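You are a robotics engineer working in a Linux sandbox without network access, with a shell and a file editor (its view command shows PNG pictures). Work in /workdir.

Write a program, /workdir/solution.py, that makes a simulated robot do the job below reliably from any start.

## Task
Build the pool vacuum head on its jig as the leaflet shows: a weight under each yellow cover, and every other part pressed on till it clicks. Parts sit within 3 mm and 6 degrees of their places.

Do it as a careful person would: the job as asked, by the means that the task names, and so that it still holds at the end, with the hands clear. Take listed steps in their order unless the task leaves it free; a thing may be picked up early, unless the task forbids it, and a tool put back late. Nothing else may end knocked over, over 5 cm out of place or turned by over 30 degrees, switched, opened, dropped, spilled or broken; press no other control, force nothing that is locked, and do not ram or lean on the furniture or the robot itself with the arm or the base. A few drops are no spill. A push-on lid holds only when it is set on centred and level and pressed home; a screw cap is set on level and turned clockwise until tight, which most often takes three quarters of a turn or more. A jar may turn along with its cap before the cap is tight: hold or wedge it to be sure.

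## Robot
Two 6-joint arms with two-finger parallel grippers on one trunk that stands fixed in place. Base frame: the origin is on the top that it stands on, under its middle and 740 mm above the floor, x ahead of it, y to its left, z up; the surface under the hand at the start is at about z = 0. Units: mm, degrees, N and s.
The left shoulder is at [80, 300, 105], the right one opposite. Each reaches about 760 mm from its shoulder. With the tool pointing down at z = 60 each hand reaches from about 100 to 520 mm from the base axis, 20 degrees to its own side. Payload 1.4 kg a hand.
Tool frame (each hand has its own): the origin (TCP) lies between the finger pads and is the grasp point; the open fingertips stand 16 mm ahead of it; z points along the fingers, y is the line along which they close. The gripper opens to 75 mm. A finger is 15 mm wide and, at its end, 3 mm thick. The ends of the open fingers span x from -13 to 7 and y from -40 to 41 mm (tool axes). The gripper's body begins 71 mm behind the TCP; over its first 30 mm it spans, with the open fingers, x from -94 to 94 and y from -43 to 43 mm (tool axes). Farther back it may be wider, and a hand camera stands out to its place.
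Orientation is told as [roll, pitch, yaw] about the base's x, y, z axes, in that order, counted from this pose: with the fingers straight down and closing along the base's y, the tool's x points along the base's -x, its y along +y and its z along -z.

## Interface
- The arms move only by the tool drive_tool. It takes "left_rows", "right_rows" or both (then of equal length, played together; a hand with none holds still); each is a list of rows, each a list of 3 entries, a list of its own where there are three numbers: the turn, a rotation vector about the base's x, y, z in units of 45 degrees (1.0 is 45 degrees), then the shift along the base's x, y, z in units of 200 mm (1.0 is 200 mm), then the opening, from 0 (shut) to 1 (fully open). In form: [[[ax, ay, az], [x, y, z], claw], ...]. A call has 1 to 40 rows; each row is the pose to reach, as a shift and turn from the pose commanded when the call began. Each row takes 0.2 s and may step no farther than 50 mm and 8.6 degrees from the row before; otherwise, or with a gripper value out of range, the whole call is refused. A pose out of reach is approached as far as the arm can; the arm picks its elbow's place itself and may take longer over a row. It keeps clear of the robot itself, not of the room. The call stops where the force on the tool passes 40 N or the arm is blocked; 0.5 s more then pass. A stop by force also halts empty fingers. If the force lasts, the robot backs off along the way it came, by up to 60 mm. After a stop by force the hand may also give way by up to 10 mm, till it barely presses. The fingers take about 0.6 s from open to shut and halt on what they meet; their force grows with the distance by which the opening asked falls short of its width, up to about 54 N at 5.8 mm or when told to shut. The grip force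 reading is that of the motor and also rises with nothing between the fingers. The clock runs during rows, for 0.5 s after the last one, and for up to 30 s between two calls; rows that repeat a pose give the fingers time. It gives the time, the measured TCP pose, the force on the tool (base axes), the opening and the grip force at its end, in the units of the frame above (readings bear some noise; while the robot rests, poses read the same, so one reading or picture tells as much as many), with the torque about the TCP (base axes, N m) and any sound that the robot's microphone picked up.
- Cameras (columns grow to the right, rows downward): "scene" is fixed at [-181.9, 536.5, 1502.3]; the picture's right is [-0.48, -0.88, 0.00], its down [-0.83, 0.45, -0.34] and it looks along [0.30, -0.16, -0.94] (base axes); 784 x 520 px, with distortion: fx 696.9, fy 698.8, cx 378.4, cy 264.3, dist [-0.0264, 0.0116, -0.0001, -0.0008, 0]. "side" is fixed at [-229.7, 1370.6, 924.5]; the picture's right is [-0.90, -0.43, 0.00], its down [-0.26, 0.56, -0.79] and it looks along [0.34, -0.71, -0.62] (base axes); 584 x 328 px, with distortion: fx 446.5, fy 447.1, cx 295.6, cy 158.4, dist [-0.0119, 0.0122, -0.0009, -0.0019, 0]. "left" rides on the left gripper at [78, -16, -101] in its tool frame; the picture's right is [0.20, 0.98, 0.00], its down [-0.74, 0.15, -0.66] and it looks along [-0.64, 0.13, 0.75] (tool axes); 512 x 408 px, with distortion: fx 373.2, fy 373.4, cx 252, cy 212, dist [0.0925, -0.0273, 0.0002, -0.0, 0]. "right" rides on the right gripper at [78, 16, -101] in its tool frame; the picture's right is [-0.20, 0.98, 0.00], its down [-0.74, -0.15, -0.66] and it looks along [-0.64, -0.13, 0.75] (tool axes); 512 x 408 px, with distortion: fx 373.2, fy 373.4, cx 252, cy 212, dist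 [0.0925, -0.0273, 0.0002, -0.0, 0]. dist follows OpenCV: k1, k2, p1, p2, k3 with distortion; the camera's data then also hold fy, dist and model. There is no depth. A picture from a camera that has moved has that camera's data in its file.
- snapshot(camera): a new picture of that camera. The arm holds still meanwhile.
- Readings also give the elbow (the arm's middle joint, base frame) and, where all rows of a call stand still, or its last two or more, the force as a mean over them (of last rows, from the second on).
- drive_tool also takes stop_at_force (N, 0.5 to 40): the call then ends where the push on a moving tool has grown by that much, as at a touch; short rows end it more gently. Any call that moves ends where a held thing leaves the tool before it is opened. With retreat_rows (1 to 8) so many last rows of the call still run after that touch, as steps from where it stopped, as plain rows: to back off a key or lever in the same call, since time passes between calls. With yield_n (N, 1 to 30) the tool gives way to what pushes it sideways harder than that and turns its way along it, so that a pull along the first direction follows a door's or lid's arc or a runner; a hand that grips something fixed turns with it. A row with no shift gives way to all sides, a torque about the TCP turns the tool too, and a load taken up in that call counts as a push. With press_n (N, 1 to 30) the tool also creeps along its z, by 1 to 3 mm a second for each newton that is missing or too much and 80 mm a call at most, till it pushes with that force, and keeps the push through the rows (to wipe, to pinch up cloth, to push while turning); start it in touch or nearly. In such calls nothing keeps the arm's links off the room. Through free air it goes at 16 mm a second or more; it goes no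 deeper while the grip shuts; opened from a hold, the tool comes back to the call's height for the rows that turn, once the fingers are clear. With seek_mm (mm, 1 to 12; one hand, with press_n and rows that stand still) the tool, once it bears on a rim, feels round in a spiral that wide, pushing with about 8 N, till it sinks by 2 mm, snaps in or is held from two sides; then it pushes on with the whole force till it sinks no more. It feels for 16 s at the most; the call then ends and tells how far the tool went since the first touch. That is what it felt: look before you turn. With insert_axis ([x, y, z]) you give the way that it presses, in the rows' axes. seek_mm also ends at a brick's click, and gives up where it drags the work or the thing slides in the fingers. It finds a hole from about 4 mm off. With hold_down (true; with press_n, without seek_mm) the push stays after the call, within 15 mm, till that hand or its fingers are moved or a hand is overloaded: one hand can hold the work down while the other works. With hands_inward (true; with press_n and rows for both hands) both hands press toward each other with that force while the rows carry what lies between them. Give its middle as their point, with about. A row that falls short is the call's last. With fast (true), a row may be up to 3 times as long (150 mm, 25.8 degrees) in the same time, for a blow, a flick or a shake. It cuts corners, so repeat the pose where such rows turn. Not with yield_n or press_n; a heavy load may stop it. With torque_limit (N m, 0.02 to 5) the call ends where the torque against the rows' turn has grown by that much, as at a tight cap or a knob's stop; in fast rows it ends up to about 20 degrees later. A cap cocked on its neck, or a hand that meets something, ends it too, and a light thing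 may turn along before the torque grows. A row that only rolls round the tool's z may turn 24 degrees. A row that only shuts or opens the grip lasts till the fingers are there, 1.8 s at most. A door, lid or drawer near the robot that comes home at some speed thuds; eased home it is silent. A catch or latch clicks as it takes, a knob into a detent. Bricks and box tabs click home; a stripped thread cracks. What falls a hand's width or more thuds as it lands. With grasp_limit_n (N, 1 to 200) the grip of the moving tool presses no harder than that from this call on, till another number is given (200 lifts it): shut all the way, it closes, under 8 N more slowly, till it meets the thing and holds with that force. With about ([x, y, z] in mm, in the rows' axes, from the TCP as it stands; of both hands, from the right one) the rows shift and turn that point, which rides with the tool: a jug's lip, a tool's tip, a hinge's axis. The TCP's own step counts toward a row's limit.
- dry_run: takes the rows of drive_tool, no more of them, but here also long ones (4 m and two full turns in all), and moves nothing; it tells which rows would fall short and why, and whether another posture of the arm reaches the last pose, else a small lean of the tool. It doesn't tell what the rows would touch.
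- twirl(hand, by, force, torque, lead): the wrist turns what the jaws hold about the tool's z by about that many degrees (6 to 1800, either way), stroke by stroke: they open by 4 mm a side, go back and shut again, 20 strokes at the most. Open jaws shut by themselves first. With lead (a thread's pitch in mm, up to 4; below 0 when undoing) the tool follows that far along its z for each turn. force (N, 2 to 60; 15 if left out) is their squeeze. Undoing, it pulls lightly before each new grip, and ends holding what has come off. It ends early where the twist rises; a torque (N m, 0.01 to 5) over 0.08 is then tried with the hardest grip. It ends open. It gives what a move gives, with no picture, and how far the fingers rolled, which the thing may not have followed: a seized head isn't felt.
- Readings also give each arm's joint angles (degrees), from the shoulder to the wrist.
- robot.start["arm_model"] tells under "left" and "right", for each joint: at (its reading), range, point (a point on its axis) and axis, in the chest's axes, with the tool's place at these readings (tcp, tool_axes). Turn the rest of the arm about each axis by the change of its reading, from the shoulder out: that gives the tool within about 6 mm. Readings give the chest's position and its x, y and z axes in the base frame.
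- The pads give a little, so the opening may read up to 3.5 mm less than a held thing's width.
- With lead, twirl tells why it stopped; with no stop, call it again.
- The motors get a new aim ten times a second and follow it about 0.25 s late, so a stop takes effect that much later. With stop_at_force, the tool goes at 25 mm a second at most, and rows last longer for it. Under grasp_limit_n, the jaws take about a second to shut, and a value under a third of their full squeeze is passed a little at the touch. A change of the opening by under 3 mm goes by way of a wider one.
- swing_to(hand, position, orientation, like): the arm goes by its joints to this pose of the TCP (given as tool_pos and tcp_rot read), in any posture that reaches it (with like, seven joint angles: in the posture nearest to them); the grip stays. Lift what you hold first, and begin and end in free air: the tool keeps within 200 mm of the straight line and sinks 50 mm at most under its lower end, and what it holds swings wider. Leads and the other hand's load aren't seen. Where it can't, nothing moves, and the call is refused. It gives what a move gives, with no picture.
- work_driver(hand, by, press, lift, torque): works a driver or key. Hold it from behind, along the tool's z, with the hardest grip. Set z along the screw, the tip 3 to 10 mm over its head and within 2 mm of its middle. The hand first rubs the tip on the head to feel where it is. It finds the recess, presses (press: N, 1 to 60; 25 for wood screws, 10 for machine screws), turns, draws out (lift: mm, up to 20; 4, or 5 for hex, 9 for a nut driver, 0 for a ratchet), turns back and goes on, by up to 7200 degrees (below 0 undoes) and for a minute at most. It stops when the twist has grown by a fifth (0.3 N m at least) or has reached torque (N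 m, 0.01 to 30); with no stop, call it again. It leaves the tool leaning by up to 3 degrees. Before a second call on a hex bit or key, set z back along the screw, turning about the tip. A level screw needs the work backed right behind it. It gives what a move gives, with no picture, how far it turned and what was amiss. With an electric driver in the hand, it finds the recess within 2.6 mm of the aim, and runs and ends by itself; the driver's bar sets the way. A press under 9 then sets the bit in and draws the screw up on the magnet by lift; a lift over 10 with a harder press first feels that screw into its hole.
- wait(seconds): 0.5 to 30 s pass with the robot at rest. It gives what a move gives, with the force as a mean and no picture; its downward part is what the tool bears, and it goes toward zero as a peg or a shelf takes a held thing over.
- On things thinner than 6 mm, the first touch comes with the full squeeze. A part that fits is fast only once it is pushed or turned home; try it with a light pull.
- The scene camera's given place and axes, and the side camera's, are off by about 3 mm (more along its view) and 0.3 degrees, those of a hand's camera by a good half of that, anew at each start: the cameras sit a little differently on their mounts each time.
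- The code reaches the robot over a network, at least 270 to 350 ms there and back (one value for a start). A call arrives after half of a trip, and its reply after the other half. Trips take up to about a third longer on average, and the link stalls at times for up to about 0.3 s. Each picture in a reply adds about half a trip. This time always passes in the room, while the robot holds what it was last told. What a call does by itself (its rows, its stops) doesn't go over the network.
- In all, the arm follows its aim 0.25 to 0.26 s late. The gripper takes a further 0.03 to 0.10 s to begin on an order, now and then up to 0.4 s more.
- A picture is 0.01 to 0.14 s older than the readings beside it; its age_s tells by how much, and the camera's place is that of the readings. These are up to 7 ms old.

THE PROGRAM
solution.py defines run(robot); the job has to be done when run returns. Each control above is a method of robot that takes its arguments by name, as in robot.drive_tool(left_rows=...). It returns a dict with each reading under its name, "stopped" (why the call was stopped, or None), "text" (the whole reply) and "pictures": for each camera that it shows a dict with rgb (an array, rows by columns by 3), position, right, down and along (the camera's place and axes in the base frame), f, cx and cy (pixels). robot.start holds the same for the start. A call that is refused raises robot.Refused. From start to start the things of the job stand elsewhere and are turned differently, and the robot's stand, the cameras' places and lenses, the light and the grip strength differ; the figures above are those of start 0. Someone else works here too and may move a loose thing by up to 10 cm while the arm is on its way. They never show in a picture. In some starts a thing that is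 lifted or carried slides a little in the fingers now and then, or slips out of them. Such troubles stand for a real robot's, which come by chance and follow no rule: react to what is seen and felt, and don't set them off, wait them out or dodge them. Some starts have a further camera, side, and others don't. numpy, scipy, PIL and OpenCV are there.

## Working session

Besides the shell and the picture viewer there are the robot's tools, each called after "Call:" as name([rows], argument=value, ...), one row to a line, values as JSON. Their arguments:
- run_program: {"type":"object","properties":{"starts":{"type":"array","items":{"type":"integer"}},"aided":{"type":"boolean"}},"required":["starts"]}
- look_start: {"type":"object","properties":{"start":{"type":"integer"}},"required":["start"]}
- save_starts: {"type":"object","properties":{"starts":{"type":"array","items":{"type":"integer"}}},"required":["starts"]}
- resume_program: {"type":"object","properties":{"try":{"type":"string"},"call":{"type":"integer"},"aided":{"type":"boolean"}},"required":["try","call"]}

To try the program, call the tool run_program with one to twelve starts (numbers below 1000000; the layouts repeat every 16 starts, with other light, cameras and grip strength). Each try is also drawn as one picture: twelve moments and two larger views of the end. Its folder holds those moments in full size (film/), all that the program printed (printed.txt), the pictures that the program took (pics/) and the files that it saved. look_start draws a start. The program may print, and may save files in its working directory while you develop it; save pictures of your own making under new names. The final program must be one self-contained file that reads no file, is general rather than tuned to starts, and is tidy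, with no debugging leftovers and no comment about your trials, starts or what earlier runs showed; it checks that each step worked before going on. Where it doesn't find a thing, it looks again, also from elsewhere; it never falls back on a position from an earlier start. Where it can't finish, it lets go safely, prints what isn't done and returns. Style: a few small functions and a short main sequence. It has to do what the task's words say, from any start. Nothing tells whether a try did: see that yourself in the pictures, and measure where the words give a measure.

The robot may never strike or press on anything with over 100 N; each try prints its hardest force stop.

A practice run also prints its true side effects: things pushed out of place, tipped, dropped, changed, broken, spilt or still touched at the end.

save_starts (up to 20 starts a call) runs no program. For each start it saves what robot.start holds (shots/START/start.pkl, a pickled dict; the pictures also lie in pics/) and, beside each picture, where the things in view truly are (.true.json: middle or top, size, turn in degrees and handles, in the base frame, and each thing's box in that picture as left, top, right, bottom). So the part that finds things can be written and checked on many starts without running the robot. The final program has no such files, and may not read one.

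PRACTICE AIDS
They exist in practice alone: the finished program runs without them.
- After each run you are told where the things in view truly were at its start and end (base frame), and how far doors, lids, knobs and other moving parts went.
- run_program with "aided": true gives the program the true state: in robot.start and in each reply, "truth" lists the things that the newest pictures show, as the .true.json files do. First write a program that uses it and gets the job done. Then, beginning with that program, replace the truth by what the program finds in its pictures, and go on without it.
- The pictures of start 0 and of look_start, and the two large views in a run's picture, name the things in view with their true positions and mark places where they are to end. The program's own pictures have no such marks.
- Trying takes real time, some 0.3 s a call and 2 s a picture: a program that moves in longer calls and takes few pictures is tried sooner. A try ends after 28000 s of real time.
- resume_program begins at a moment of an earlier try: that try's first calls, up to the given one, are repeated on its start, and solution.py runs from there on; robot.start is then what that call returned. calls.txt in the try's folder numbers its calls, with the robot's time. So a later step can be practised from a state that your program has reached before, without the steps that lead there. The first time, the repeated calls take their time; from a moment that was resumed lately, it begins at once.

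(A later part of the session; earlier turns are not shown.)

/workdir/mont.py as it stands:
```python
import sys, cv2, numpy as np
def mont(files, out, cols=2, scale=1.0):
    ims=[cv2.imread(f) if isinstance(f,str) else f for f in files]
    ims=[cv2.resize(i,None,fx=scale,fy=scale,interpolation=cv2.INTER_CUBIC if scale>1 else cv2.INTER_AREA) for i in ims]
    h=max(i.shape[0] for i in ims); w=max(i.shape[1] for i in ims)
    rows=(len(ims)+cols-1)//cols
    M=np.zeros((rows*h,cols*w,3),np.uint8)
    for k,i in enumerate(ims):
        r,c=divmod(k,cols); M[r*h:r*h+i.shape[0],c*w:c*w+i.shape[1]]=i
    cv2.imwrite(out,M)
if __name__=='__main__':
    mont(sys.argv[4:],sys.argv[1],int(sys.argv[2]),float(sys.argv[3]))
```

```bash
cd /workdir; cat src/p2.py src/p3.py
```

```text
WALL = Shape((TABLE, box((415, 500), (-900, 900), (-25, 900))))


@dataclass(eq=False)
class Grip:
    """The tool's pose in a part's frame. A grip that does not suit the seat serves to move the part."""
    pose: np.ndarray
    width: float
    cost: float
    suits_seat: bool = True


@dataclass(eq=False)
class Kind:
    """A kind of part. Its frame is at its middle, turned as it sits on the plate."""
    name: str
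    shape: Shape
    seats: list        # (x, y, z) on the plate
    twins: np.ndarray  # turns that leave the part as it was
    rests: list        # (turn, yaws) in which it can lie; the first is the one in which it goes on
    grips: list
    entry: float       # height over its seat from which it can touch the plate
    clicks: bool = True

    def height(self, X):
        return -(self.shape.points @ X[2, :3]).min()


def pinch(x, z, tilt, heading=0):
    """The tool coming down on a point, tilted about the line along which it closes, with its tips 5 mm past it."""
    return turn(z=heading) @ shift(x, 0, z) @ turn(y=tilt) @ DOWN @ shift(z=-11)


def block_grips(length, width, z):
    tilts = range(-56, 41, 8)
    return ([Grip(pinch(x, z - abs(t) / 30, t), width, abs(t) / 8 + abs(x) / 2) for t in tilts for x in (0, -12, 12)]
            + [Grip(pinch(0, z - abs(t) / 30, t, 90), length, abs(t) / 8 + length ** 3 / 15000) for t in tilts])


def wheel_grips():
    tread = [Grip(pinch(0, 0, t, 90), 38, abs(t) / 8, False) for t in range(-80, 81, 5)]
    return [Grip(pinch(0, 14.5, 0), 14, 0)] + tread


def handle_grips():
    """The pads keep off the buttons: above them, or beside them."""
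    on_top = [Grip(pinch(0, 54, t, h), 28, abs(t) / 12 + min(h, 180 - h) / 15 + 2) for t in range(-50, 51, 10) for h in range(0, 180, 15)]
    below = [Grip(pinch(0, z, t, h), 28, abs(t) / 12 + min(h, 180 - h) / 15 + 3) for z in (15, -10) for h in range(0, 180, 15)
             for t in (*range(-110, -49, 10), *range(40, 111, 10))]
    return on_top + below


def both_sides(*profile, facets=28):
    return lathe(*[(r, side * h) for r, h in profile for side in (-1, 1)], axis=1, facets=facets)


HALF, WHOLE = range(0, 180, 15), range(0, 360, 30)
ENDS = turn(z=[0, 180])
WEIGHT = Kind('weight', Shape((STEEL, box(56, 28, 14))),
              [(x, y, 7) for x, y in POCKETS], np.r_[ENDS, ENDS @ turn(x=180)],
              [(ORIGIN, HALF), (turn(x=90), HALF)], block_grips(56, 28, 3), 4, clicks=False)
COVER = Kind('cover', Shape((YELLOW, box(70, 42, 18), box(64, 36, (-9.01, 6)))),
             [(x, y, 9) for x, y in POCKETS], ENDS,
             [(ORIGIN, HALF), (turn(x=180), HALF), (turn(x=90), range(0, 360, 15)), (turn(y=90), range(0, 360, 15))],
             block_grips(70, 42, 1) + [Grip(pinch(0, 0, t), 42, 10, False) for t in (*range(-180, -59, 15), *range(60, 180, 15))], 5)
WHEEL = Kind('wheel', Shape((WHITE, both_sides((19.2, 5), (17.2, 7))), (DARK, both_sides((12, 7.1))), (METAL, both_sides((3.5, 14.7), facets=16))),
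             [(x, y, 9) for x, y in WINDOWS], (ENDS[:, None] @ turn(y=np.arange(0, 360, 5))).reshape(-1, 4, 4),
             [(ORIGIN, HALF), (turn(x=60), WHOLE)], wheel_grips(), 12)
CUFF = Kind('hose cuff', Shape((WHITE, lathe((19.2, -12.5), (19.2, 33.5)), lathe((15.8, -34), (15.8, 33.51))),
                               (WHITE, lathe((24.2, -17.5), (24.2, -12.5)), lathe((15.8, -34), (15.8, 33.51))),
                               (WHITE, lathe((18.5, -33.5), (18.5, -17.5)), lathe((15.8, -34), (15.8, 33.51)))),
            [(*RING, 36.4)], turn(z=np.arange(0, 360, 10)),
            [(ORIGIN, [0]), (turn(y=96), range(0, 360, 20)), (turn(x=180), [0])],
            [Grip(pinch(0, 14, t), 38, abs(t) / 10, abs(t) < 70) for t in range(-180, 180, 10)], 16)
HANDLE = Kind('handle', Shape((DARK, lathe((14.3, -32.4), (14.3, 66.5)), lathe((10.7, 0), (10.7, 66.51))), (DARK, box(20, 22.7, (-66.5, -32.4))),
                              (METAL, both_sides((4, 18.8), facets=16) - [0, 0, 55.3]), (WHITE, both_sides((4.2, 15.2), (2, 17.2), facets=16) + [0, 0, 39.5])),
              [(*YOKE, 67.8)], ENDS,
              [(ORIGIN, range(0, 180, 30)), (turn(y=90), range(0, 360, 10))], handle_grips(), 22)
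KINDS = WEIGHT, COVER, WHEEL, CUFF, HANDLE


@dataclass(eq=False)
class Part:
    kind: Kind
    pose: np.ndarray


# ---------------------------------------------------------------- a height map of the bench

class Relief:
    CORNER, STEP, SIZE = np.array([-500, -600]), 2, (700, 900)

    def __init__(self, things, ground=None):
        self.heights = np.zeros(self.SIZE, np.float32) if ground is None else ground.heights.copy()
        self.widened = {}
        for shape, X in things:
            for _, body, _ in shape.solids:
                corners = np.stack(self.cells(apply(X, body.points)), -1)
                (x0, y0), (x1, y1) = corners.min(0), corners.max(0) + 1
                points = np.stack(np.meshgrid(range(x0, x1), range(y0, y1), [0], indexing='ij'), -1) * self.STEP + [*self.CORNER, 0]
                sky = apply(X, body.middle) + [0, 0, 1e5]
                rays = unit(points.reshape(-1, 3) - sky)
                enter, leave, _, _ = body.span(apply(inv(X), sky), rays @ X[:3, :3])
                tops = np.where(enter < leave, sky[2] + enter * rays[:, 2], 0).reshape(x1 - x0, y1 - y0)
                self.heights[x0:x1, y0:y1] = np.maximum(self.heights[x0:x1, y0:y1], tops)

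    def cells(self, points):
        cells = np.clip(np.rint((points[..., :2] - self.CORNER) / self.STEP).astype(int), 0, np.subtract(self.SIZE, 1))
        return cells[..., 0], cells[..., 1]

    def at(self, points, radius=0):
        """The greatest height within a radius of each point."""
        if radius not in self.widened:
            size = 2 * int(radius / self.STEP) + 1
            self.widened[radius] = cv2.dilate(self.heights, cv2.getStructuringElement(cv2.MORPH_ELLIPSE, (size, size)))
        return self.widened[radius][self.cells(points)]


# ---------------------------------------------------------------- cameras, and fitting a shape's edges to a picture

class Camera:
    """A picture with its lens and pose. Screens are known things in view; blind pixels show nothing of use."""

    def __init__(self, picture):
        self.rgb = picture['rgb'].astype(np.float32)
        self.smooth = cv2.GaussianBlur(self.rgb, (0, 0), .6)
        self.focal = np.array([picture['f'], picture.get('fy', picture['f'])])
        self.centre = np.array([picture['cx'], picture['cy']])
        self.dist = np.array(picture.get('dist', np.zeros(5)), float)
        self.pose = shift(*picture['position'])
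        self.pose[:3, :3] = Rotation.from_matrix(np.c_[picture['right'], picture['down'], picture['along']]).as_matrix()
        self.level = np.median(np.log(self.rgb + 10))
        self.screens, self.blind = [], np.zeros(self.rgb.shape[:2], np.uint8)

    @property
    def eye(self):
        return self.pose[:3, 3]

    def project(self, points):
        local = (points - self.eye) @ self.pose[:3, :3]
        x = np.clip(local[..., :2] / np.maximum(local[..., 2:], 1), -1.2, 1.2)
        r2, xy = (x ** 2).sum(-1, keepdims=True), x[..., :1] * x[..., 1:]
        k1, k2, p1, p2, k3 = self.dist
        x = x * (1 + r2 * (k1 + r2 * (k2 + r2 * k3))) + 2 * xy * [p1, p2] + (r2 + 2 * x ** 2) * [p2, p1]
        return x * self.focal + self.centre

    def colours(self, pixels, image=None):
        image = self.smooth if image is None else image
        return cv2.remap(image, pixels.astype(np.float32), None, cv2.INTER_LINEAR, borderMode=cv2.BORDER_REPLICATE)

    def shows(self, points):
        pixels = self.project(points).round().astype(int)
        inner = np.clip(pixels, 4, np.subtract(self.blind.shape[::-1], 5))
        return (pixels == inner).all(-1) & (self.blind[inner[..., 1], inner[..., 0]] == 0)

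    def blind_to(self, points):
        cv2.fillConvexPoly(self.blind, cv2.convexHull(self.project(points).round().astype(np.int32)), 1)


@dataclass
class Edges:
    """Visible edge points of a shape, with the colour step to expect across each."""
    points: np.ndarray
    along: np.ndarray
    steps: np.ndarray
    grey: np.ndarray


def visible_edges(camera, shape, X, others, bold):
    points, vectors = apply(X, shape.edges[:, 0]), shape.edges[:, 1:] @ X[:3, :3].T
    rays = unit(points - camera.eye)
    slope, facing_a, facing_b = (vectors * rays[:, None]).sum(2).T
    sharp = (vectors[:, 1] * vectors[:, 2]).sum(1) < .85
    keep = np.flatnonzero((sharp | (facing_a * facing_b < 0)) & (abs(slope) < .95) & camera.shows(points))
    rays, distance = rays[keep], norm(points[keep] - camera.eye, axis=1)
    aside = unit(np.cross(rays, vectors[keep, 0])) * 1.2 / camera.focal[0]
    traced = trace([(shape, X), *others, *camera.screens], camera.eye, unit(np.r_[rays + aside, rays - aside]))
    depth, colour, paint, which = [a.reshape(2, len(keep), *a.shape[1:]) for a in traced]
    colour *= np.where(depth > distance + 2.5, .8, 1)[..., None]
    step = colour[0] - colour[1]
    grey = np.isin(paint, (WHITE, STEEL, METAL, TABLE)).all(0)
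    step = np.where((grey & (paint[0] != paint[1]))[:, None], np.copysign(30, step[:, :1]), step)
    slack = np.where(sharp[keep], 3, 12) + distance * .012
    good = (depth.min(0) > distance - slack) & ((abs(depth - distance) < slack) & (which == 0)).any(0) & (norm(step, axis=1) > 15)
    if bold:
        good &= (paint != BLUE).any(0)
    return Edges(shape.edges[keep[good], 0], shape.edges[keep[good], 1], unit(step[good]), grey[good])


def seek_edges(camera, edges, X, reach):
    """Looks across each edge point for its step; gives the normals, the offsets found and their weights."""
    points = apply(X, edges.points)
    pixels = camera.project(points)
    normals = unit(camera.project(points + .1 * unit(np.cross(points - camera.eye, edges.along @ X[:3, :3].T))) - pixels)
    offsets = np.arange(-reach - 2, reach + 3)
    across = pixels[:, None] + offsets[:, None] * normals[:, None]
    profile = sum(camera.colours(across + side * normals[:, None, ::-1] * [1, -1]) for side in (-1.5, 0, 1.5)) / 3
    profile = (profile * edges.steps[:, None]).sum(2)
    rise = profile[:, 2:] - profile[:, :-2]
    rise = np.where(edges.grey[:, None], np.maximum(rise, -.7 * rise), rise)
    before, at, after, offsets = rise[:, :-2], rise[:, 1:-1], rise[:, 2:], offsets[2:-2]
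    merit = np.where((at >= before) & (at > after) & (at > 3), np.sqrt(abs(at)) * np.exp(-.8 * (offsets / reach) ** 2), 0)
    best = np.arange(len(points)), merit.argmax(1)
    before, at, after, found = before[best], at[best], after[best], merit[best] > 0
    fine = np.where(found, .5 * (before - after) / np.minimum(before - 2 * at + after, -1e-6), 0)
    return normals, offsets[best[1]] + fine, np.clip(at / 25, 0, 1) * found


def fit(camera, shape, X, prior, others=(), reaches=(8, 5, 3, 2), anchor=None):
    """Refines the pose X, held to the anchor by the prior; also gives the share of edges that agree."""
    anchor = X if anchor is None else anchor
    for reach in reaches:
        edges = visible_edges(camera, shape, X, others, bold=reach > 4)
        if len(edges.points) < 12:
            return X, 0
        for _ in range(3):
            normals, offsets, weights = seek_edges(camera, edges, X, reach)
            found = camera.project(apply(X, edges.points)) + offsets[:, None] * normals
            for _ in range(3):
                points = apply(X, edges.points)
                error = ((found - camera.project(points)) * normals).sum(1)
                local = (points - camera.eye) @ camera.pose[:3, :3]
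                pull = np.c_[normals, -(normals * local[:, :2]).sum(1) / local[:, 2]] * camera.focal[0] / local[:, 2:]
                pull = pull @ camera.pose[:3, :3].T @ X[:3, :3]
                slopes = np.c_[pull, np.radians(np.cross(edges.points, pull))]
                weighted = slopes.T * .3 * weights / (1 + (4 * error / reach) ** 2)
                X = X @ nudge(np.linalg.solve(weighted @ slopes + prior, weighted @ error - prior @ twist(inv(anchor) @ X)))
    _, offsets, weights = seek_edges(camera, edges, X, 2)
    return X, np.mean(weights * (abs(offsets) < 1.2))
```

```bash
cd /workdir; cat src/p4.py t.py dev/lib.py
```

```text
# ---------------------------------------------------------------- finding parts in a picture

GRAIN = 1.6  # mm to a pixel of the patches that are compared


def tints(rgb):
    """Log brightness, warmth, and how yellow and how otherwise coloured each pixel is."""
    red, green, blue = np.moveaxis(np.log(rgb + 10), -1, 0)
    warmth = red - blue
    yellow = np.clip((np.minimum(warmth, warmth - 2.2 * (red - green)) - .45) / .3, 0, 1)
    return (red + green + blue) / 3, warmth, yellow, np.clip((abs(warmth - .05) - .35) / .15, 0, 1) * (1 - yellow)


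def contours(rgb):
    """Four channels that tell the direction of edges, with and without their sign, whatever the light."""
    light, warmth, yellow, coloured = tints(rgb)
    light, warmth = [cv2.Sobel(a, -1, 1, 0) / 8 + 1j * cv2.Sobel(a, -1, 0, 1) / 8 for a in (light, warmth / 2)]
    signed = .7 * light / np.hypot(abs(light), .06) * (1 - cv2.dilate(yellow + coloured, np.ones((3, 3))))
    plain = (light ** 2 + warmth ** 2) / (abs(light) ** 2 + abs(warmth) ** 2 + .04 ** 2)
    return np.array([signed.real, signed.imag, plain.real, plain.imag], np.float32)


def sight_lines(azimuth, elevation, distance, reach):
    """A square of vectors from the eye, across the line of sight."""
    steps = np.arange(-int(reach / GRAIN), int(reach / GRAIN) + 1) * GRAIN
    axes = (turn(z=azimuth) @ turn(y=elevation))[:3, :3].T
    return axes[0] * distance - steps[:, None] * axes[1] - steps[:, None, None] * axes[2]


def tone(rgb, level):
    """How much brighter than the bench each grey pixel is; yellow counts as bright."""
    light, _, yellow, coloured = tints(rgb)
    return np.clip(light - level, -1, .5) * (1 - yellow - coloured) + yellow


def picture_of(shape, X, eye, lines):
    """How a shape would look along these lines, with its contact shadow: the layers that likeness compares."""
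    _, colour, _, which = trace([(shape, X)], eye, unit(lines.reshape(-1, 3)))
    inside = (which == 0).reshape(lines.shape[:2]).astype(np.float32)
    rgb = colour.reshape(lines.shape) * (1 - .45 * cv2.GaussianBlur(inside, (0, 0), 3) * (1 - inside))[..., None]
    rgb = cv2.GaussianBlur(rgb.astype(np.float32), (0, 0), .7)
    lines, tones, around = contours(rgb), tone(rgb, tints(PAINT[TABLE])[0]), cv2.dilate(inside, np.ones((5, 5)))
    return np.array([*lines, (lines ** 2).sum(0), around, tones, tones ** 2, cv2.dilate(around, np.ones((7, 7))),
                     inside / (inside.sum() + 1)], np.float32)


@lru_cache(maxsize=40)
def templates(kind, elevation, distance):
    lines = sight_lines(0, elevation, distance, kind.shape.radius * distance / (distance - kind.shape.radius / 2) + 7)
    eye = -lines[len(lines) // 2, len(lines) // 2]
    poses = [(index, turn(z=yaw) @ rest) for index, (rest, yaws) in enumerate(kind.rests) for yaw in yaws]
    return poses, np.array([picture_of(kind.shape, X, eye, lines) for _, X in poses])


def bearing(camera, point):
    """Azimuth, elevation and distance of the line of sight to a point."""
    line = point - camera.eye
    return np.degrees(np.arctan2(line[1], line[0])), np.degrees(np.arcsin(-unit(line)[2])), norm(line)


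def likeness(camera, kind, lines, pictures):
    """How well each picture of a kind matches the camera's at each place along these lines; 1 is perfect."""
    distance = norm(lines, axis=2).min()
    blur = .4 * GRAIN * camera.focal[0] / distance
    rgb = camera.colours(camera.project(camera.eye + lines), cv2.GaussianBlur(camera.rgb, (0, 0), blur) if blur > .5 else camera.rgb)
    clear = trace(camera.screens, camera.eye, unit(lines.reshape(-1, 3)))[0].reshape(rgb.shape[:2]) > distance + 30
    seen = cv2.erode((clear & camera.shows(camera.eye + lines)).astype(np.float32), np.ones((3, 3)))
    light, _, yellow, coloured = tints(rgb)
    bench = light[(seen > 0) & (yellow + coloured < .1)]
    level = np.median(np.r_[bench, np.full(max(1, light.size // 2 - len(bench)), camera.level)])
    found, tones = contours(cv2.GaussianBlur(rgb, (0, 0), .5)) * seen, tone(rgb, level) * seen
    wrong = (1 - yellow if kind is COVER else yellow + coloured) * seen
    layers = np.array([*found, seen, (found ** 2).sum(0), tones, seen, tones ** 2, wrong], np.float32)
    size, places = [fft.next_fast_len(len(lines), True)] * 2, len(lines) - pictures.shape[-1] + 1
    products = fft.rfft2(layers, size) * fft.rfft2(pictures, size).conj()
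    sums = fft.irfft2(np.array([products[:, :4].sum(1), *products[:, 4:].swapaxes(0, 1)]), size)[..., :places, :places]
    shared, expected, present, shared_tone, expected_tone, present_tone, miscoloured = sums
    least, least_tone = .7 * pictures[:, [4, 7]].sum((2, 3)).T[..., None, None]
    expected = np.maximum(expected, least)
    outline = shared / np.sqrt(expected * np.maximum(present, expected))
    return .6 * outline + .8 * shared_tone / (np.maximum(expected_tone, least_tone) + present_tone) - .8 * miscoloured


def search(camera, kind, point, reach, ground):
    """(likeness, pose) of the best place near a point for each way the kind can lie, best first."""
    azimuth, elevation, distance = bearing(camera, point)
    poses, pictures = templates(kind, 8 * round(elevation / 8), min(1.3 ** round(np.log(distance) / np.log(1.3)), 1000))
    margin = pictures.shape[-1] // 2
    lines = sight_lines(azimuth, elevation, distance, reach + margin * GRAIN)
    found = []
    for (rest, X), scores in zip(poses, likeness(camera, kind, lines, pictures)):
        row, column = np.unravel_index(scores.argmax(), scores.shape)
        line, spot = lines[row + margin, column + margin], point
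        for _ in range(2):
            spot = camera.eye + line * (ground.at(spot) + kind.height(X) - camera.eye[2]) / min(line[2], -1)
        found.append((scores.max() - .05 * bool(rest), shift(*spot) @ turn(z=azimuth) @ X))
    return sorted(found, key=lambda item: -item[0])


def top_view(camera, plate, z, step=4):
    """Points of the bench on a level grid, their colours and which of them are seen."""
    x, y = np.meshgrid(np.arange(-30, plate[0, 3] + 385, step), np.arange(-230, plate[1, 3] + 570, step), indexing='ij')
    points = np.dstack([x, y, np.full(x.shape, z)])
    return points, camera.colours(camera.project(points)), camera.shows(points)


def spots(camera, plate):
    """(point, kinds) of whatever stands out from the bench as yellow, bright or dark."""
    points, rgb, seen = top_view(camera, plate, 15)
    light, _, yellow, coloured = tints(rgb)
    grey = ((1 - yellow - coloured) * seen).astype(np.float32)
    level = cv2.GaussianBlur(light * grey, (0, 0), 14) / (cv2.GaussianBlur(grey, (0, 0), 14) + 1e-3)
    contrast = (light - level) * grey
    for evidence, size, least, kinds in ((yellow * seen, 3, .3, [COVER]), (contrast, 1.5, .07, [WHEEL, CUFF]),
                                         (-contrast, 2, .09, [WEIGHT]), (-contrast, 3, .25, [HANDLE])):
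        evidence = cv2.GaussianBlur(np.maximum(evidence, 0).astype(np.float32), (0, 0), size)
        peaks = (evidence >= cv2.dilate(evidence, np.ones((11, 11)))) & (evidence > least)
        yield from ((point, kinds) for point in points[peaks])


def detect(camera, plate, ground, kinds):
    """(likeness, part) of everything in the picture that could be a part, best first."""
    found = []
    for point, likely in spots(camera, plate):
        for kind in set(likely) & set(kinds):
            score, X = search(camera, kind, point, .8 * kind.shape.radius + 6, ground)[0]
            found.append((score, Part(kind, X)))
    return sorted(found, key=lambda item: -item[0])


def find_plate(camera, guess, reach):
    """Places the plate by its blue outline, within a reach of a guess, and then by its edges."""
    steps = np.arange(-reach - 210, reach + 210, 3) + 1.5
    grid = np.stack(np.meshgrid(steps, steps, [0], indexing='ij'), -1)[:, :, 0]
    inner = grid[reach // 3:-reach // 3, reach // 3:-reach // 3]
    outline = ((abs(inner) < [90, 180, 1]).all(2) & (norm(inner[:, :, None, :2] - np.array([*WINDOWS, RING]), axis=3).min(2) > 12))
    best = []
    for yaw in range(-15, 16, 2):
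        points = apply(guess @ turn(z=yaw), grid)
        blue = ((tints(camera.colours(camera.project(points)))[1] < -.4) - .5) * camera.shows(points)
        scores = cv2.matchTemplate(blue.astype(np.float32), outline.astype(np.float32) - .5, cv2.TM_CCORR)
        offset = np.multiply(np.unravel_index(scores.argmax(), scores.shape), 3) - reach
        best.append((scores.max(), guess @ turn(z=yaw) @ shift(*offset)))
    return max(best, key=lambda item: item[0])[1]
exec(open('/workdir/dev/lib.py').read())
for s in map(int,sys.argv[1:]):
    lg=pickle.load(open(glob.glob(f'runs/01[01]_start{s}/log.pkl')[0],'rb'));c=Camera(lg[0]['pic']);t=time.time()
    P=find_plate(c,shift(300,350,25),210);P,sc=fit(c,PLATE,P,belief(10,10,.1,.1,.1,3),[(JIG,P)],(5,3,2));t1=time.time()
    G=Relief([(x,P) for x in(PLATE,JIG,BOARDS)]);c.blind_to(apply(P,LEAFLET.points))
    c.blind_to(lathe((70,0),(60,1200)));c.blind_to(box(80,204,(0,8))+[60,300,0]);c.blind_to(np.r_[lathe((50,0),(50,140))+[60,300,0],box(120,120,120)+[-20,360,340]])
    F=detect(c,P,G,KINDS);print(s,twist(P),round(sc,2),len(F),'%.1f %.1f'%(t1-t,time.time()-t1))
    for k in KINDS:
        o=[];seen=[]
        for sc,p in F:
            if p.kind is k and all(apart(p.pose,q)>25 for q in seen) and len(o)<len(k.seats)+2:
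                seen.append(p.pose);T=[x for x in lg[0]['truth'] if k.name in x['name'].split()[1] and norm(np.subtract(x['centre'],p.pose[:3,3]))<22]
                if T:
                    a=(np.degrees(np.arctan2(p.pose[1,1],p.pose[0,1]))-T[0]['yaw']+90)%180-90;ly=(T[0]['centre'][2]==14)!=(abs(p.pose[2,1])>.5)
                    o.append('%.2f'%sc+('(a%d)'%a if abs(a)>15 else '')+('(rest)' if ly else ''))
                else: o.append('[%.2f %d %d %d]'%(sc,*p.pose[:3,3]))
        print('   ',k.name[:4],' '.join(o))
import glob
for f in sorted(glob.glob('/workdir/src/p[1-9].py')): exec(compile(open(f).read(),f,'exec'))
import sys,pickle,time,json;sys.path.insert(0,'/workdir')
from mont import mont
np.set_printoptions(precision=2,suppress=True,linewidth=170)
def draw(cam,shape,X,others=(),z=2,im=None,crop=0):
    if im is None: im=cv2.resize(cam.rgb[...,::-1].astype(np.uint8),None,fx=z,fy=z,interpolation=cv2.INTER_CUBIC)
    E=visible_edges(cam,shape,X,others,False)
    if len(E.points):
        _,e,w=seek_edges(cam,E,X,2)
        for p,g in zip((cam.project(apply(X,E.points))+.5)*z-.5,(w>.2)&(abs(e)<1.2)): cv2.circle(im,tuple((p*16).astype(int).tolist()),12,(0,255,0) if g else (0,0,255),-1,cv2.LINE_AA,4)
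    if crop: im=cv2.getRectSubPix(im,(crop*z,crop*z),tuple((cam.project(X[:3,3])*z).tolist()))
    return im
```

```bash
cd /workdir; cat dev/kin.py dev/geo.py
```

```text
import os
os.environ['OMP_NUM_THREADS']=os.environ['OPENBLAS_NUM_THREADS']='1'
import numpy as np, cv2
from scipy.spatial.transform import Rotation as Rot
np.set_printoptions(precision=2,suppress=True,linewidth=170)
DOWN=np.diag([-1.,1,-1])
def rot(v):  # rotation vector in degrees
    return cv2.Rodrigues(np.radians(np.array(v,float)))[0]
def rotvec(R): return Rot.from_matrix(R).as_rotvec(degrees=True)
def rx(a): return rot([a,0,0])
def ry(a): return rot([0,a,0])
def rz(a): return rot([0,0,a])
def pose(R=np.eye(3),p=(0,0,0)):
    T=np.eye(4);T[:3,:3]=R;T[:3,3]=p;return T
def inv(T): return pose(T[:3,:3].T,-T[:3,:3].T@T[:3,3])
def apply(T,P): return np.asarray(P,float)@T[:3,:3].T+T[:3,3]
def rpy(r): return rz(r[2])@ry(r[1])@rx(r[0])@DOWN
def tool(p,yaw=0,pitch=0,roll=0): return pose(rpy([roll,pitch,yaw]),p)
LO=np.array([-148,-88,2,-88,2,-118.]);HI=np.array([173,118,175,88,178,118.])
Q0=np.array([0,0,90,90,90,0.])
def chain(side):
    s=1 if side=='left' else -1
    P=np.array([[60,300*s,64],[80,300*s,105],[80,300*s,369],[325,300*s,429],[325,300*s,355],[325,300*s,355.]])
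    A=np.array([[0,0,-s],[0,1,0],[0,1,0],[0,1,0],[s,0,0],[0,0,s]],float)
    return P,A,pose(DOWN,[281,300*s,188.7])
def fk(q,side='left',full=False):
    P,A,E=chain(side);T=np.eye(4);fr=[]
    for p,a,d in zip(P,A,np.asarray(q)-Q0):
        R=rot(a*d);T=T@pose(R,p-R@p);fr.append(T)
    return (T@E,fr) if full else T@E
def ik(T,side='left'):
    s=1 if side=='left' else -1
    W=apply(T,[-44,0,-166.3])-[60,300*s,105]
    az=np.degrees(np.arctan2(W[1],W[0]))
    M=rz(-az)@T[:3,:3]@DOWN   # = Ry(pitch) Rx(b) Rz(c)
    b=np.degrees(np.arcsin(np.clip(-M[1,2],-1,1)));pit=np.arctan2(M[0,2],M[2,2]);c=np.degrees(np.arctan2(M[1,0],M[1,1]))
    r=np.hypot(W[0],W[1])-20+74*np.sin(pit);z=W[2]+74*np.cos(pit)
    L1,L2=264,np.hypot(245,60);d=np.hypot(r,z)
    ce=(d*d-L1*L1-L2*L2)/(2*L1*L2)
    if abs(ce)>1: return None
    e=np.arccos(ce)
    q2=np.arctan2(r,z)-np.arctan2(L2*np.sin(e),L1+L2*np.cos(e))
    q3=np.degrees(e+np.arctan2(60,245));q2=np.degrees(q2)
    return np.array([-s*az,q2,q3,np.degrees(pit)-q2-q3+180,90+s*b,s*c])
def margin(q): return -99 if q is None else min((q-LO).min(),(HI-q).min())
class Cam:
    def __init__(s,pic):
        s.rgb=pic.get('rgb');s.K=np.array([[pic['f'],0,pic['cx']],[0,pic.get('fy',pic['f']),pic['cy']],[0,0,1.]]);s.dist=np.array(pic.get('dist',np.zeros(5)),float)
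        R=np.c_[pic['right'],pic['down'],pic['along']];u,_,v=np.linalg.svd(R);s.T=pose(u@v,pic['position'])
    def project(s,P,T=None):
        Q=apply(inv(s.T if T is None else T),P);x=Q[...,:2]/Q[...,2:];r2=(x**2).sum(-1,keepdims=True);k1,k2,p1,p2,k3=s.dist
        xy=x[...,:1]*x[...,1:]
        y=x*(1+k1*r2+k2*r2*r2)+np.concatenate([2*p1*xy+p2*(r2+2*x[...,:1]**2),p1*(r2+2*x[...,1:]**2)+2*p2*xy],-1)
        return y*[s.K[0,0],s.K[1,1]]+s.K[:2,2]
    def rays(s,uv):
        x=cv2.undistortPoints(np.array(uv,float).reshape(-1,1,2),s.K,s.dist).reshape(-1,2);return np.c_[x,np.ones(len(x))]
    def onplane(s,uv,z,T=None):
        T=s.T if T is None else T
        d=s.rays(uv)@T[:3,:3].T;return T[:3,3]+d*((z-T[2,3])/d[:,2])[:,None]
    def topview(s,x0,x1,y0,y1,z,res=1.,T=None):
        X,Y=np.meshgrid(np.arange(x1,x0,-res),np.arange(y1,y0,-res),indexing='ij')
        uv=s.project(np.stack([X,Y,np.full_like(X,z,float)],-1),T).astype(np.float32)
        return cv2.remap(s.rgb,uv[...,0],uv[...,1],cv2.INTER_CUBIC)
class Arm:
    def __init__(s,robot,side):
        s.robot,s.side=robot,side; s.last=robot.start; s.cmd=s.read(); s.claw=1; s.log=[]
    def read(s,r=None):
        r=r or s.last
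        return pose(rpy(r[s.side+'_tcp_rot']),r[s.side+'_tool_pos'])
    def q(s): return np.delete(np.array(s.last[s.side+'_joint angles']),2)
    def play(s,Ts,claw=None,**kw):
        if claw is not None: s.claw=claw
        for k in range(0,len(Ts),40):
            rows=[[(rotvec(T[:3,:3]@s.cmd[:3,:3].T)/45).tolist(),((T[:3,3]-s.cmd[:3,3])/200).tolist(),s.claw] for T in Ts[k:k+40]]
            r=s.robot.drive_tool(**{s.side+'_rows':rows},**kw);s.last=r
            short=[v for a,v in r.items() if 'out of reach' in a]
            s.cmd=s.read() if (r['stopped'] or short or 'press_n' in kw) else Ts[k:k+40][-1]
            extra={a:v for a,v in r.items() if not a.startswith(('left_','right_','chest','left joints','right joints')) and a not in('text','time','truth','pictures','stopped')}
            print('%.1f'%r['time'],'cmd',Ts[-1][:3,3],'read',r[s.side+'_tool_pos'],r[s.side+'_tcp_rot'],'F',r[s.side+'_ft_force'],'gap',r[s.side+'_finger_gap'],r['stopped'] or '',extra or '')
            if r['stopped']: break
        return r
    def line(s,T,claw=None,step=40,hold=0,**kw):
        d=T[:3,3]-s.cmd[:3,3];w=rotvec(T[:3,:3]@s.cmd[:3,:3].T)
        n=int(max(1,np.ceil(np.linalg.norm(d)/step),np.ceil(np.linalg.norm(w)/8)))
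        return s.play([pose(rot(w*k/n)@s.cmd[:3,:3],s.cmd[:3,3]+d*k/n) for k in range(1,n+1)]+[T]*hold,claw,**kw)
    def joint(s,T,claw=None,**kw):
        a,b=ik(s.cmd,s.side),ik(T,s.side)
        assert margin(b)>0,(T,b)
        n=1
        while True:
            Ts=[fk(a+(b-a)*k/n,s.side) for k in range(n+1)]
            if all(np.linalg.norm(A[:3,3]-B[:3,3])<45 and np.linalg.norm(rotvec(A[:3,:3]@B[:3,:3].T))<8.2 for A,B in zip(Ts,Ts[1:])): break
            n+=1
        return s.play(Ts[1:],claw,**kw)
    def snap(s,c=None,tag=''):
        c=c or s.side
        r=s.robot.snapshot(camera=c);s.log.append(dict(pic=r['pictures'][c],cam=c,tag=tag,read=s.read(),q=s.q(),cmd=s.cmd,truth=r.get('truth'),gap=s.last[s.side+'_finger_gap'],F=s.last[s.side+'_ft_force']));return Cam(r['pictures'][c])
from eng import *
PG={'L': 180, 'W': 90, 'cr': 12, 'th': 4, 'wx': 58, 'wy1': 50, 'wy2': 145, 'wl': 18.47, 'ww': 8.21, 'py1': 74, 'py2': 136, 'pl': 31.09, 'pw': 17.1, 'pt': 1.99, 'ph': 3.44, 'ro': 23.46, 'ri': 19.48, 'rc': 20.42, 'rh': 17.3, 'rx': -14, 'hr': 15.79, 'cl': 12.87, 'cu': 10.02, 'ct': 6, 'ch': 16.19, 'cs': 4.12, 'cc': 1.44, 'cb': 5.63, 'cy': 8, 'hy': 12, 'ht': 6, 'hh': 22.23, 'hl': 14.62, 'hu': 12.03, 'hs': 4.62, 'hb': 8.58, 'hx': 56, 'pc': 0.8, 'rd': 1.38, 'cd': 1.83}
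def plate_model(g=PG):
    class G: pass
    G=G();G.__dict__.update(g);m=Model()
    corner=turned((G.cr,-G.th),(G.cr,0));corner[:,:2]+=np.sign(corner[:,:2]+1e-6)*[G.W-G.cr,G.L-G.cr]
    corner=np.r_[corner,corner*[-1,1,1],corner*[1,-1,1],corner*[-1,-1,1]]
    wheels=[(x,y) for x in (G.wx,-G.wx) for y in (-G.wy2,-G.wy1,G.wy1,G.wy2)]
    m.add(corner,BLUE,*[box(2*G.wl,2*G.ww,(-G.th-.01,.01))+[x,y,0] for x,y in wheels],turned((G.hr,-G.th-.01),(G.hr,.01))+[G.rx,0,0])
    m.add(turned((G.ro,0),(G.ro,G.rh))+[G.rx,0,0],BLUE,turned((G.ri,G.rh-G.rd),(G.rc,G.rh+.01))+[G.rx,0,0],turned((G.ri,-.01),(G.ri,G.rh-G.rd+.01))+[G.rx,0,0])
    for y in (-G.py2,-G.py1,G.py1,G.py2):
        m.add(box(2*G.pl,2*G.pw,(0,G.ph))+[0,y,0],BLUE,box(2*(G.pl-G.pt),2*(G.pw-G.pt),(-.01,G.ph+.01))+[0,y,0])
    def clip(x,y,y0,t,l,h,s,b,u):
        for sy in (-1,1):
            m.add(box(2*s,(y0,y0+t),(0,b))*[1,sy,1]+[x,y,0],BLUE)
            for sx in (-1,1):
                m.add(np.array([[a,c,z] for a,z in ((s,0),(s,h-G.cd),(s+G.cc,h),(u,h),(l,0)) for c in (y0,y0+t)])*[sx,sy,1]+[x,y,0],BLUE)
    for x,y in wheels: clip(x,y,G.cy,G.ct,G.cl,G.ch,G.cs,G.cb,G.cu)
    clip(G.hx,0,G.hy,G.ht,G.hl,G.hh,G.hs,G.hb,G.hu)
    m.add(box(204,396,(-22,-12)),WOOD,edges=False)
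    for s in (-1,1):
        for t in (-1,1):
            m.add(box((90.5,101),(90,120),(-12,2))*[s,t,1],WOOD,edges=False).add(box((45,75),(180.5,192),(-12,2))*[s,t,1],WOOD,edges=False)
    return m
def finger_mask(cam):
    m=np.zeros(cam.rgb.shape[:2],np.uint8)
    cv2.fillPoly(m,[np.array([[0,235],[110,175],[145,128],[155,132],[98,408],[0,408]]),np.array([[358,168],[367,170],[420,265],[512,350],[512,408],[250,408],[270,368],[335,372],[338,230]])],1)
    return cv2.dilate(m,np.ones((13,13)))>0
def blueness(rgb):
    f=rgb.astype(np.float32);return (f[...,2]-f[...,0])/(f[...,2]+f[...,0]+20)
def coarse(cam,P0,mask):
    sm=cv2.resize((blueness(cam.rgb)>.15).astype(np.float32),None,fx=.25,fy=.25,interpolation=cv2.INTER_AREA)
    uv=np.stack(np.meshgrid(np.arange(128)*4+1.5,np.arange(102)*4+1.5),-1).reshape(-1,2);k=~mask[uv[:,1].astype(int),uv[:,0].astype(int)]
    P=apply(inv(P0),cam.onplane(uv[k],P0[2,3]))[:,:2];b=sm.ravel()[k]-.5;near=np.abs(P).max(1)<260;P,b=P[near],b[near]
    tpl=-np.ones((300,300),np.float32);tpl[105:195,60:240]=1
    for x in (58,-58):
        for y in(-147,-51,51,147): tpl[150+(x-18)//2:150+(x+18)//2,150+(y-8)//2:150+(y+8)//2]=-2
    cv2.circle(tpl,(150,148),8,-1,-1)
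    best=(-1e9,)
    for a in np.arange(-8,8.1,1):
        Q=(P@rz(a)[:2,:2]/2+150).astype(int)[:, :]-20;k=((Q>=0)&(Q<260)).all(1);im=np.zeros((260,260),np.float32);np.add.at(im,tuple(Q[k].T),b[k])
        r=cv2.matchTemplate(tpl,im,cv2.TM_CCORR);i=np.unravel_index(r.argmax(),r.shape)
        best=max(best,(r.max(),a,(i[0]-20)*2,(i[1]-20)*2))
    return P0@pose(rz(best[1]))@pose(p=[-best[2],-best[3],0])
info=np.diag(1/np.array([20,20,8,3,3,5.])**2)
def strong(S,reach): return ((S['paint']!=BLUE).any(1))|(reach<5)

from scipy.optimize import least_squares
MOUNT=pose(np.array([[0.2027,-0.7386,-0.6429],[0.9792,0.1533,0.1327],[0.0005,-0.6565,0.7543]]),[77.7,-16,-100.8])
u,_,v=np.linalg.svd(MOUNT[:3,:3]);MOUNT[:3,:3]=u@v
def grav(q):
    T,fr=fk(q,full=True);P,A,_=chain('left')
    cm=[(1,[80,300,237],1.47),(2,[205,300,420],.98),(3,[330,300,385],.47),(4,[330,300,350],.4),(5,[318,300,280],.7)]
    tau=np.zeros(6)
    for j in range(1,5):
        p=apply(fr[j],P[j]);a=fr[j][:3,:3]@A[j]
        m=sum((apply(fr[i],c)-p)*w for i,c,w in cm if i>=j);tau[j]=(m[0]*a[1]-m[1]*a[0])*9.81e-3
    return tau
GIVE=np.array([0,.05,.06,.6,.6,0])
class Cal:
    def __init__(s): s.x=np.zeros(17);s.x[4]=.7;s.x[8]=-2.4;s.x0=s.x.copy();s.obs=[]
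    def base(s,x): return pose(p=[60,300,0])@nudge(x[:6])@pose(p=[-60,-300,0])
    def true(s,q,x=None,g=None):
        x=s.x if x is None else x
        return s.base(x)@fk(q+np.r_[0,x[6:11]]+GIVE*(grav(q) if g is None else g))
    def mount(s,x=None): return nudge((s.x if x is None else x)[11:])@MOUNT
    def toread(s,T):
        q=ik(inv(s.base(s.x))@T)
        return None if q is None else q-np.r_[0,s.x[6:11]]-GIVE*grav(q)
    def solve(s):
        G=[grav(q) for q,_ in s.obs]
        def res(x):
            o=[]
            for (q,C),g in zip(s.obs,G):
                D=inv(s.true(q,x,g))@C@inv(s.mount(x));o.append(np.r_[D[:3,3]/.5,rotvec(D[:3,:3])/.18])
            return np.r_[np.ravel(o),(x-s.x0)/[10,10,2,.5,.5,2,.5,.5,1.5,2,2,1.3,1.3,1.3,.15,.15,.15]]
        r=least_squares(res,s.x,loss='soft_l1');s.x=r.x;return r.fun[:-17].reshape(-1,6)*[.5,.5,.5,.18,.18,.18]
class TArm(Arm):
    def __init__(s,robot): Arm.__init__(s,robot,'left');s.cal=Cal()
    def tcp(s): return s.cal.true(ik(s.read()))
    def aim(s,T): return fk(s.cal.toread(T))
    def go(s,T,claw=None,**kw): return s.joint(s.aim(T),claw,**kw)
    def lin(s,T,claw=None,**kw): return s.line(s.aim(T),claw,**kw)
    def see(s,tag=''):
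        c=s.snap(tag=tag);c.T=s.tcp()@s.cal.mount();s.log[-1]['T']=c.T;s.log[-1]['tcp']=s.tcp();s.log[-1]['cal']=s.cal.x.copy();return c
def calibrate(L,P0,M):
    P=None
    for p,yaw,pit,roll in CALV:
        L.go(tool(P0[:3,3]+p,yaw,pit,roll));cam=L.see('cal');mask=finger_mask(cam)
        X=inv(cam.T)@coarse(cam,P0,mask);X,sc,S,H=fit(cam,M,X,info,mask=mask,reaches=(20,12,8,5,3,2),only=strong)
        L.cal.obs.append((ik(L.read()),P0@inv(X)));r=L.cal.solve();print('cal',round(sc,2),r[-1])
    print(L.cal.x,r.std(0))
def scene_plate(cam,M):
    P=coarse(cam,pose(p=[290,370,22]),np.zeros((600,800),bool))
    return P
CALV=(([0,-20,110],0,3,0),([5,-110,100],-70,20,5),([-10,20,100],-75,22,-4),([0,130,100],-50,15,0),([-20,100,100],75,10,0),([0,-60,90],60,10,-5))
FG=dict(z0=16,a0=-5,b0=5,t0=2.5,z1=0,a1=-22,b1=6,t1=6,a2=-45,b2=6.5,t2=12,a3=-75,b3=7,t3=25,s1=.3,s2=1,s3=2,z2=-24,z3=-50)
def finger_model(g=FG,gap=75):
    sec=lambda k,z:box((g[f'a{k}'],g[f'b{k}']),(g.get(f's{k}',0),g[f't{k}']),(z,z))+[0,gap/2,0]
    S=[sec(k,g[f'z{k}']) for k in range(4)]+[sec(3,-64)];m=Model()
    for s in (1,-1):
        for a,b in zip(S,S[1:]): m.add(np.r_[a,b]*[1,s,1],FINGER)
    return m
WG=dict(r=18,w=7,cw=2,cr=2,hr=11,hw=7.3,ar=3,al=15,mid=.01)
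def wheel_model(g=WG):
    r,w=g['r'],g['w'];sym=lambda *p:turned(*[(a,s*b) for a,b in p for s in(1,-1)])
    return Model().add(sym((r,w-g['cw']),(r-g['cr'],w)),WHITE).add(sym((g['hr'],g['hw'])),DARK).add(turned((g['ar'],-g['al']),(g['ar'],g['al']),n=16),METAL)
CG=dict(r=19,ri=16,h=62,fr=23,f0=14,f1=19,sr=18.5)
def cuff_model(g=CG):
    return Model().add(turned((g['r'],g['f1']),(g['r'],g['h'])),WHITE,turned((g['ri'],0),(g['ri'],g['h']+.01))).add(turned((g['fr'],g['f0']),(g['fr'],g['f1'])),WHITE).add(turned((g['sr'],0),(g['sr'],g['f0'])),WHITE)
HG=dict(r=14,ri=11,h=130,lx=10,ly=10,lh=28,pz=9,pr=3.5,pl=19,bz=104,br=4,by=14)
def handle_model(g=HG):
    m=Model().add(turned((g['r'],g['lh']),(g['r'],g['h'])),DARK,turned((g['ri'],60),(g['ri'],g['h']+.01))).add(box(2*g['lx'],2*g['ly'],(0,g['lh'])),DARK)
    m.add(turned((g['pr'],-g['pl']),(g['pr'],g['pl']),n=16)@rx(90)+[0,0,g['pz']],METAL)
    for s in(1,-1): m.add(turned((g['br'],12),(g['br'],g['by']+1),(g['br']/2,g['by']+3),n=16)@rx(90*s)+[0,0,g['bz']],WHITE)
    return m
def box_model(l,w,h,paint): return Model().add(box(l,w,h),paint)
FG={'z0':16,'a0':-1.84,'b0':5.51,'t0':3.26,'z1':0,'a1':-16.68,'b1':7.24,'t1':4.19,'a2':-37.82,'b2':8.09,'t2':10.38,'a3':-62.74,'b3':6.46,'t3':23.3,'s1':-0.16,'s2':1.26,'s3':3.01,'z2':-24,'z3':-50}
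WG=dict(r=19,w=7.5,cw=2,cr=2,hr=11.8,hw=7.7,ar=3.3,al=15)
CG=dict(r=19.3,ri=16,h=62,fr=24,f0=14,f1=19,sr=19)
HG=dict(r=14,ri=11,h=130,lx=9.5,ly=11.3,lh=32,pz=10,pr=3.4,pl=18.8,bz=103,br=4,by=14)
```

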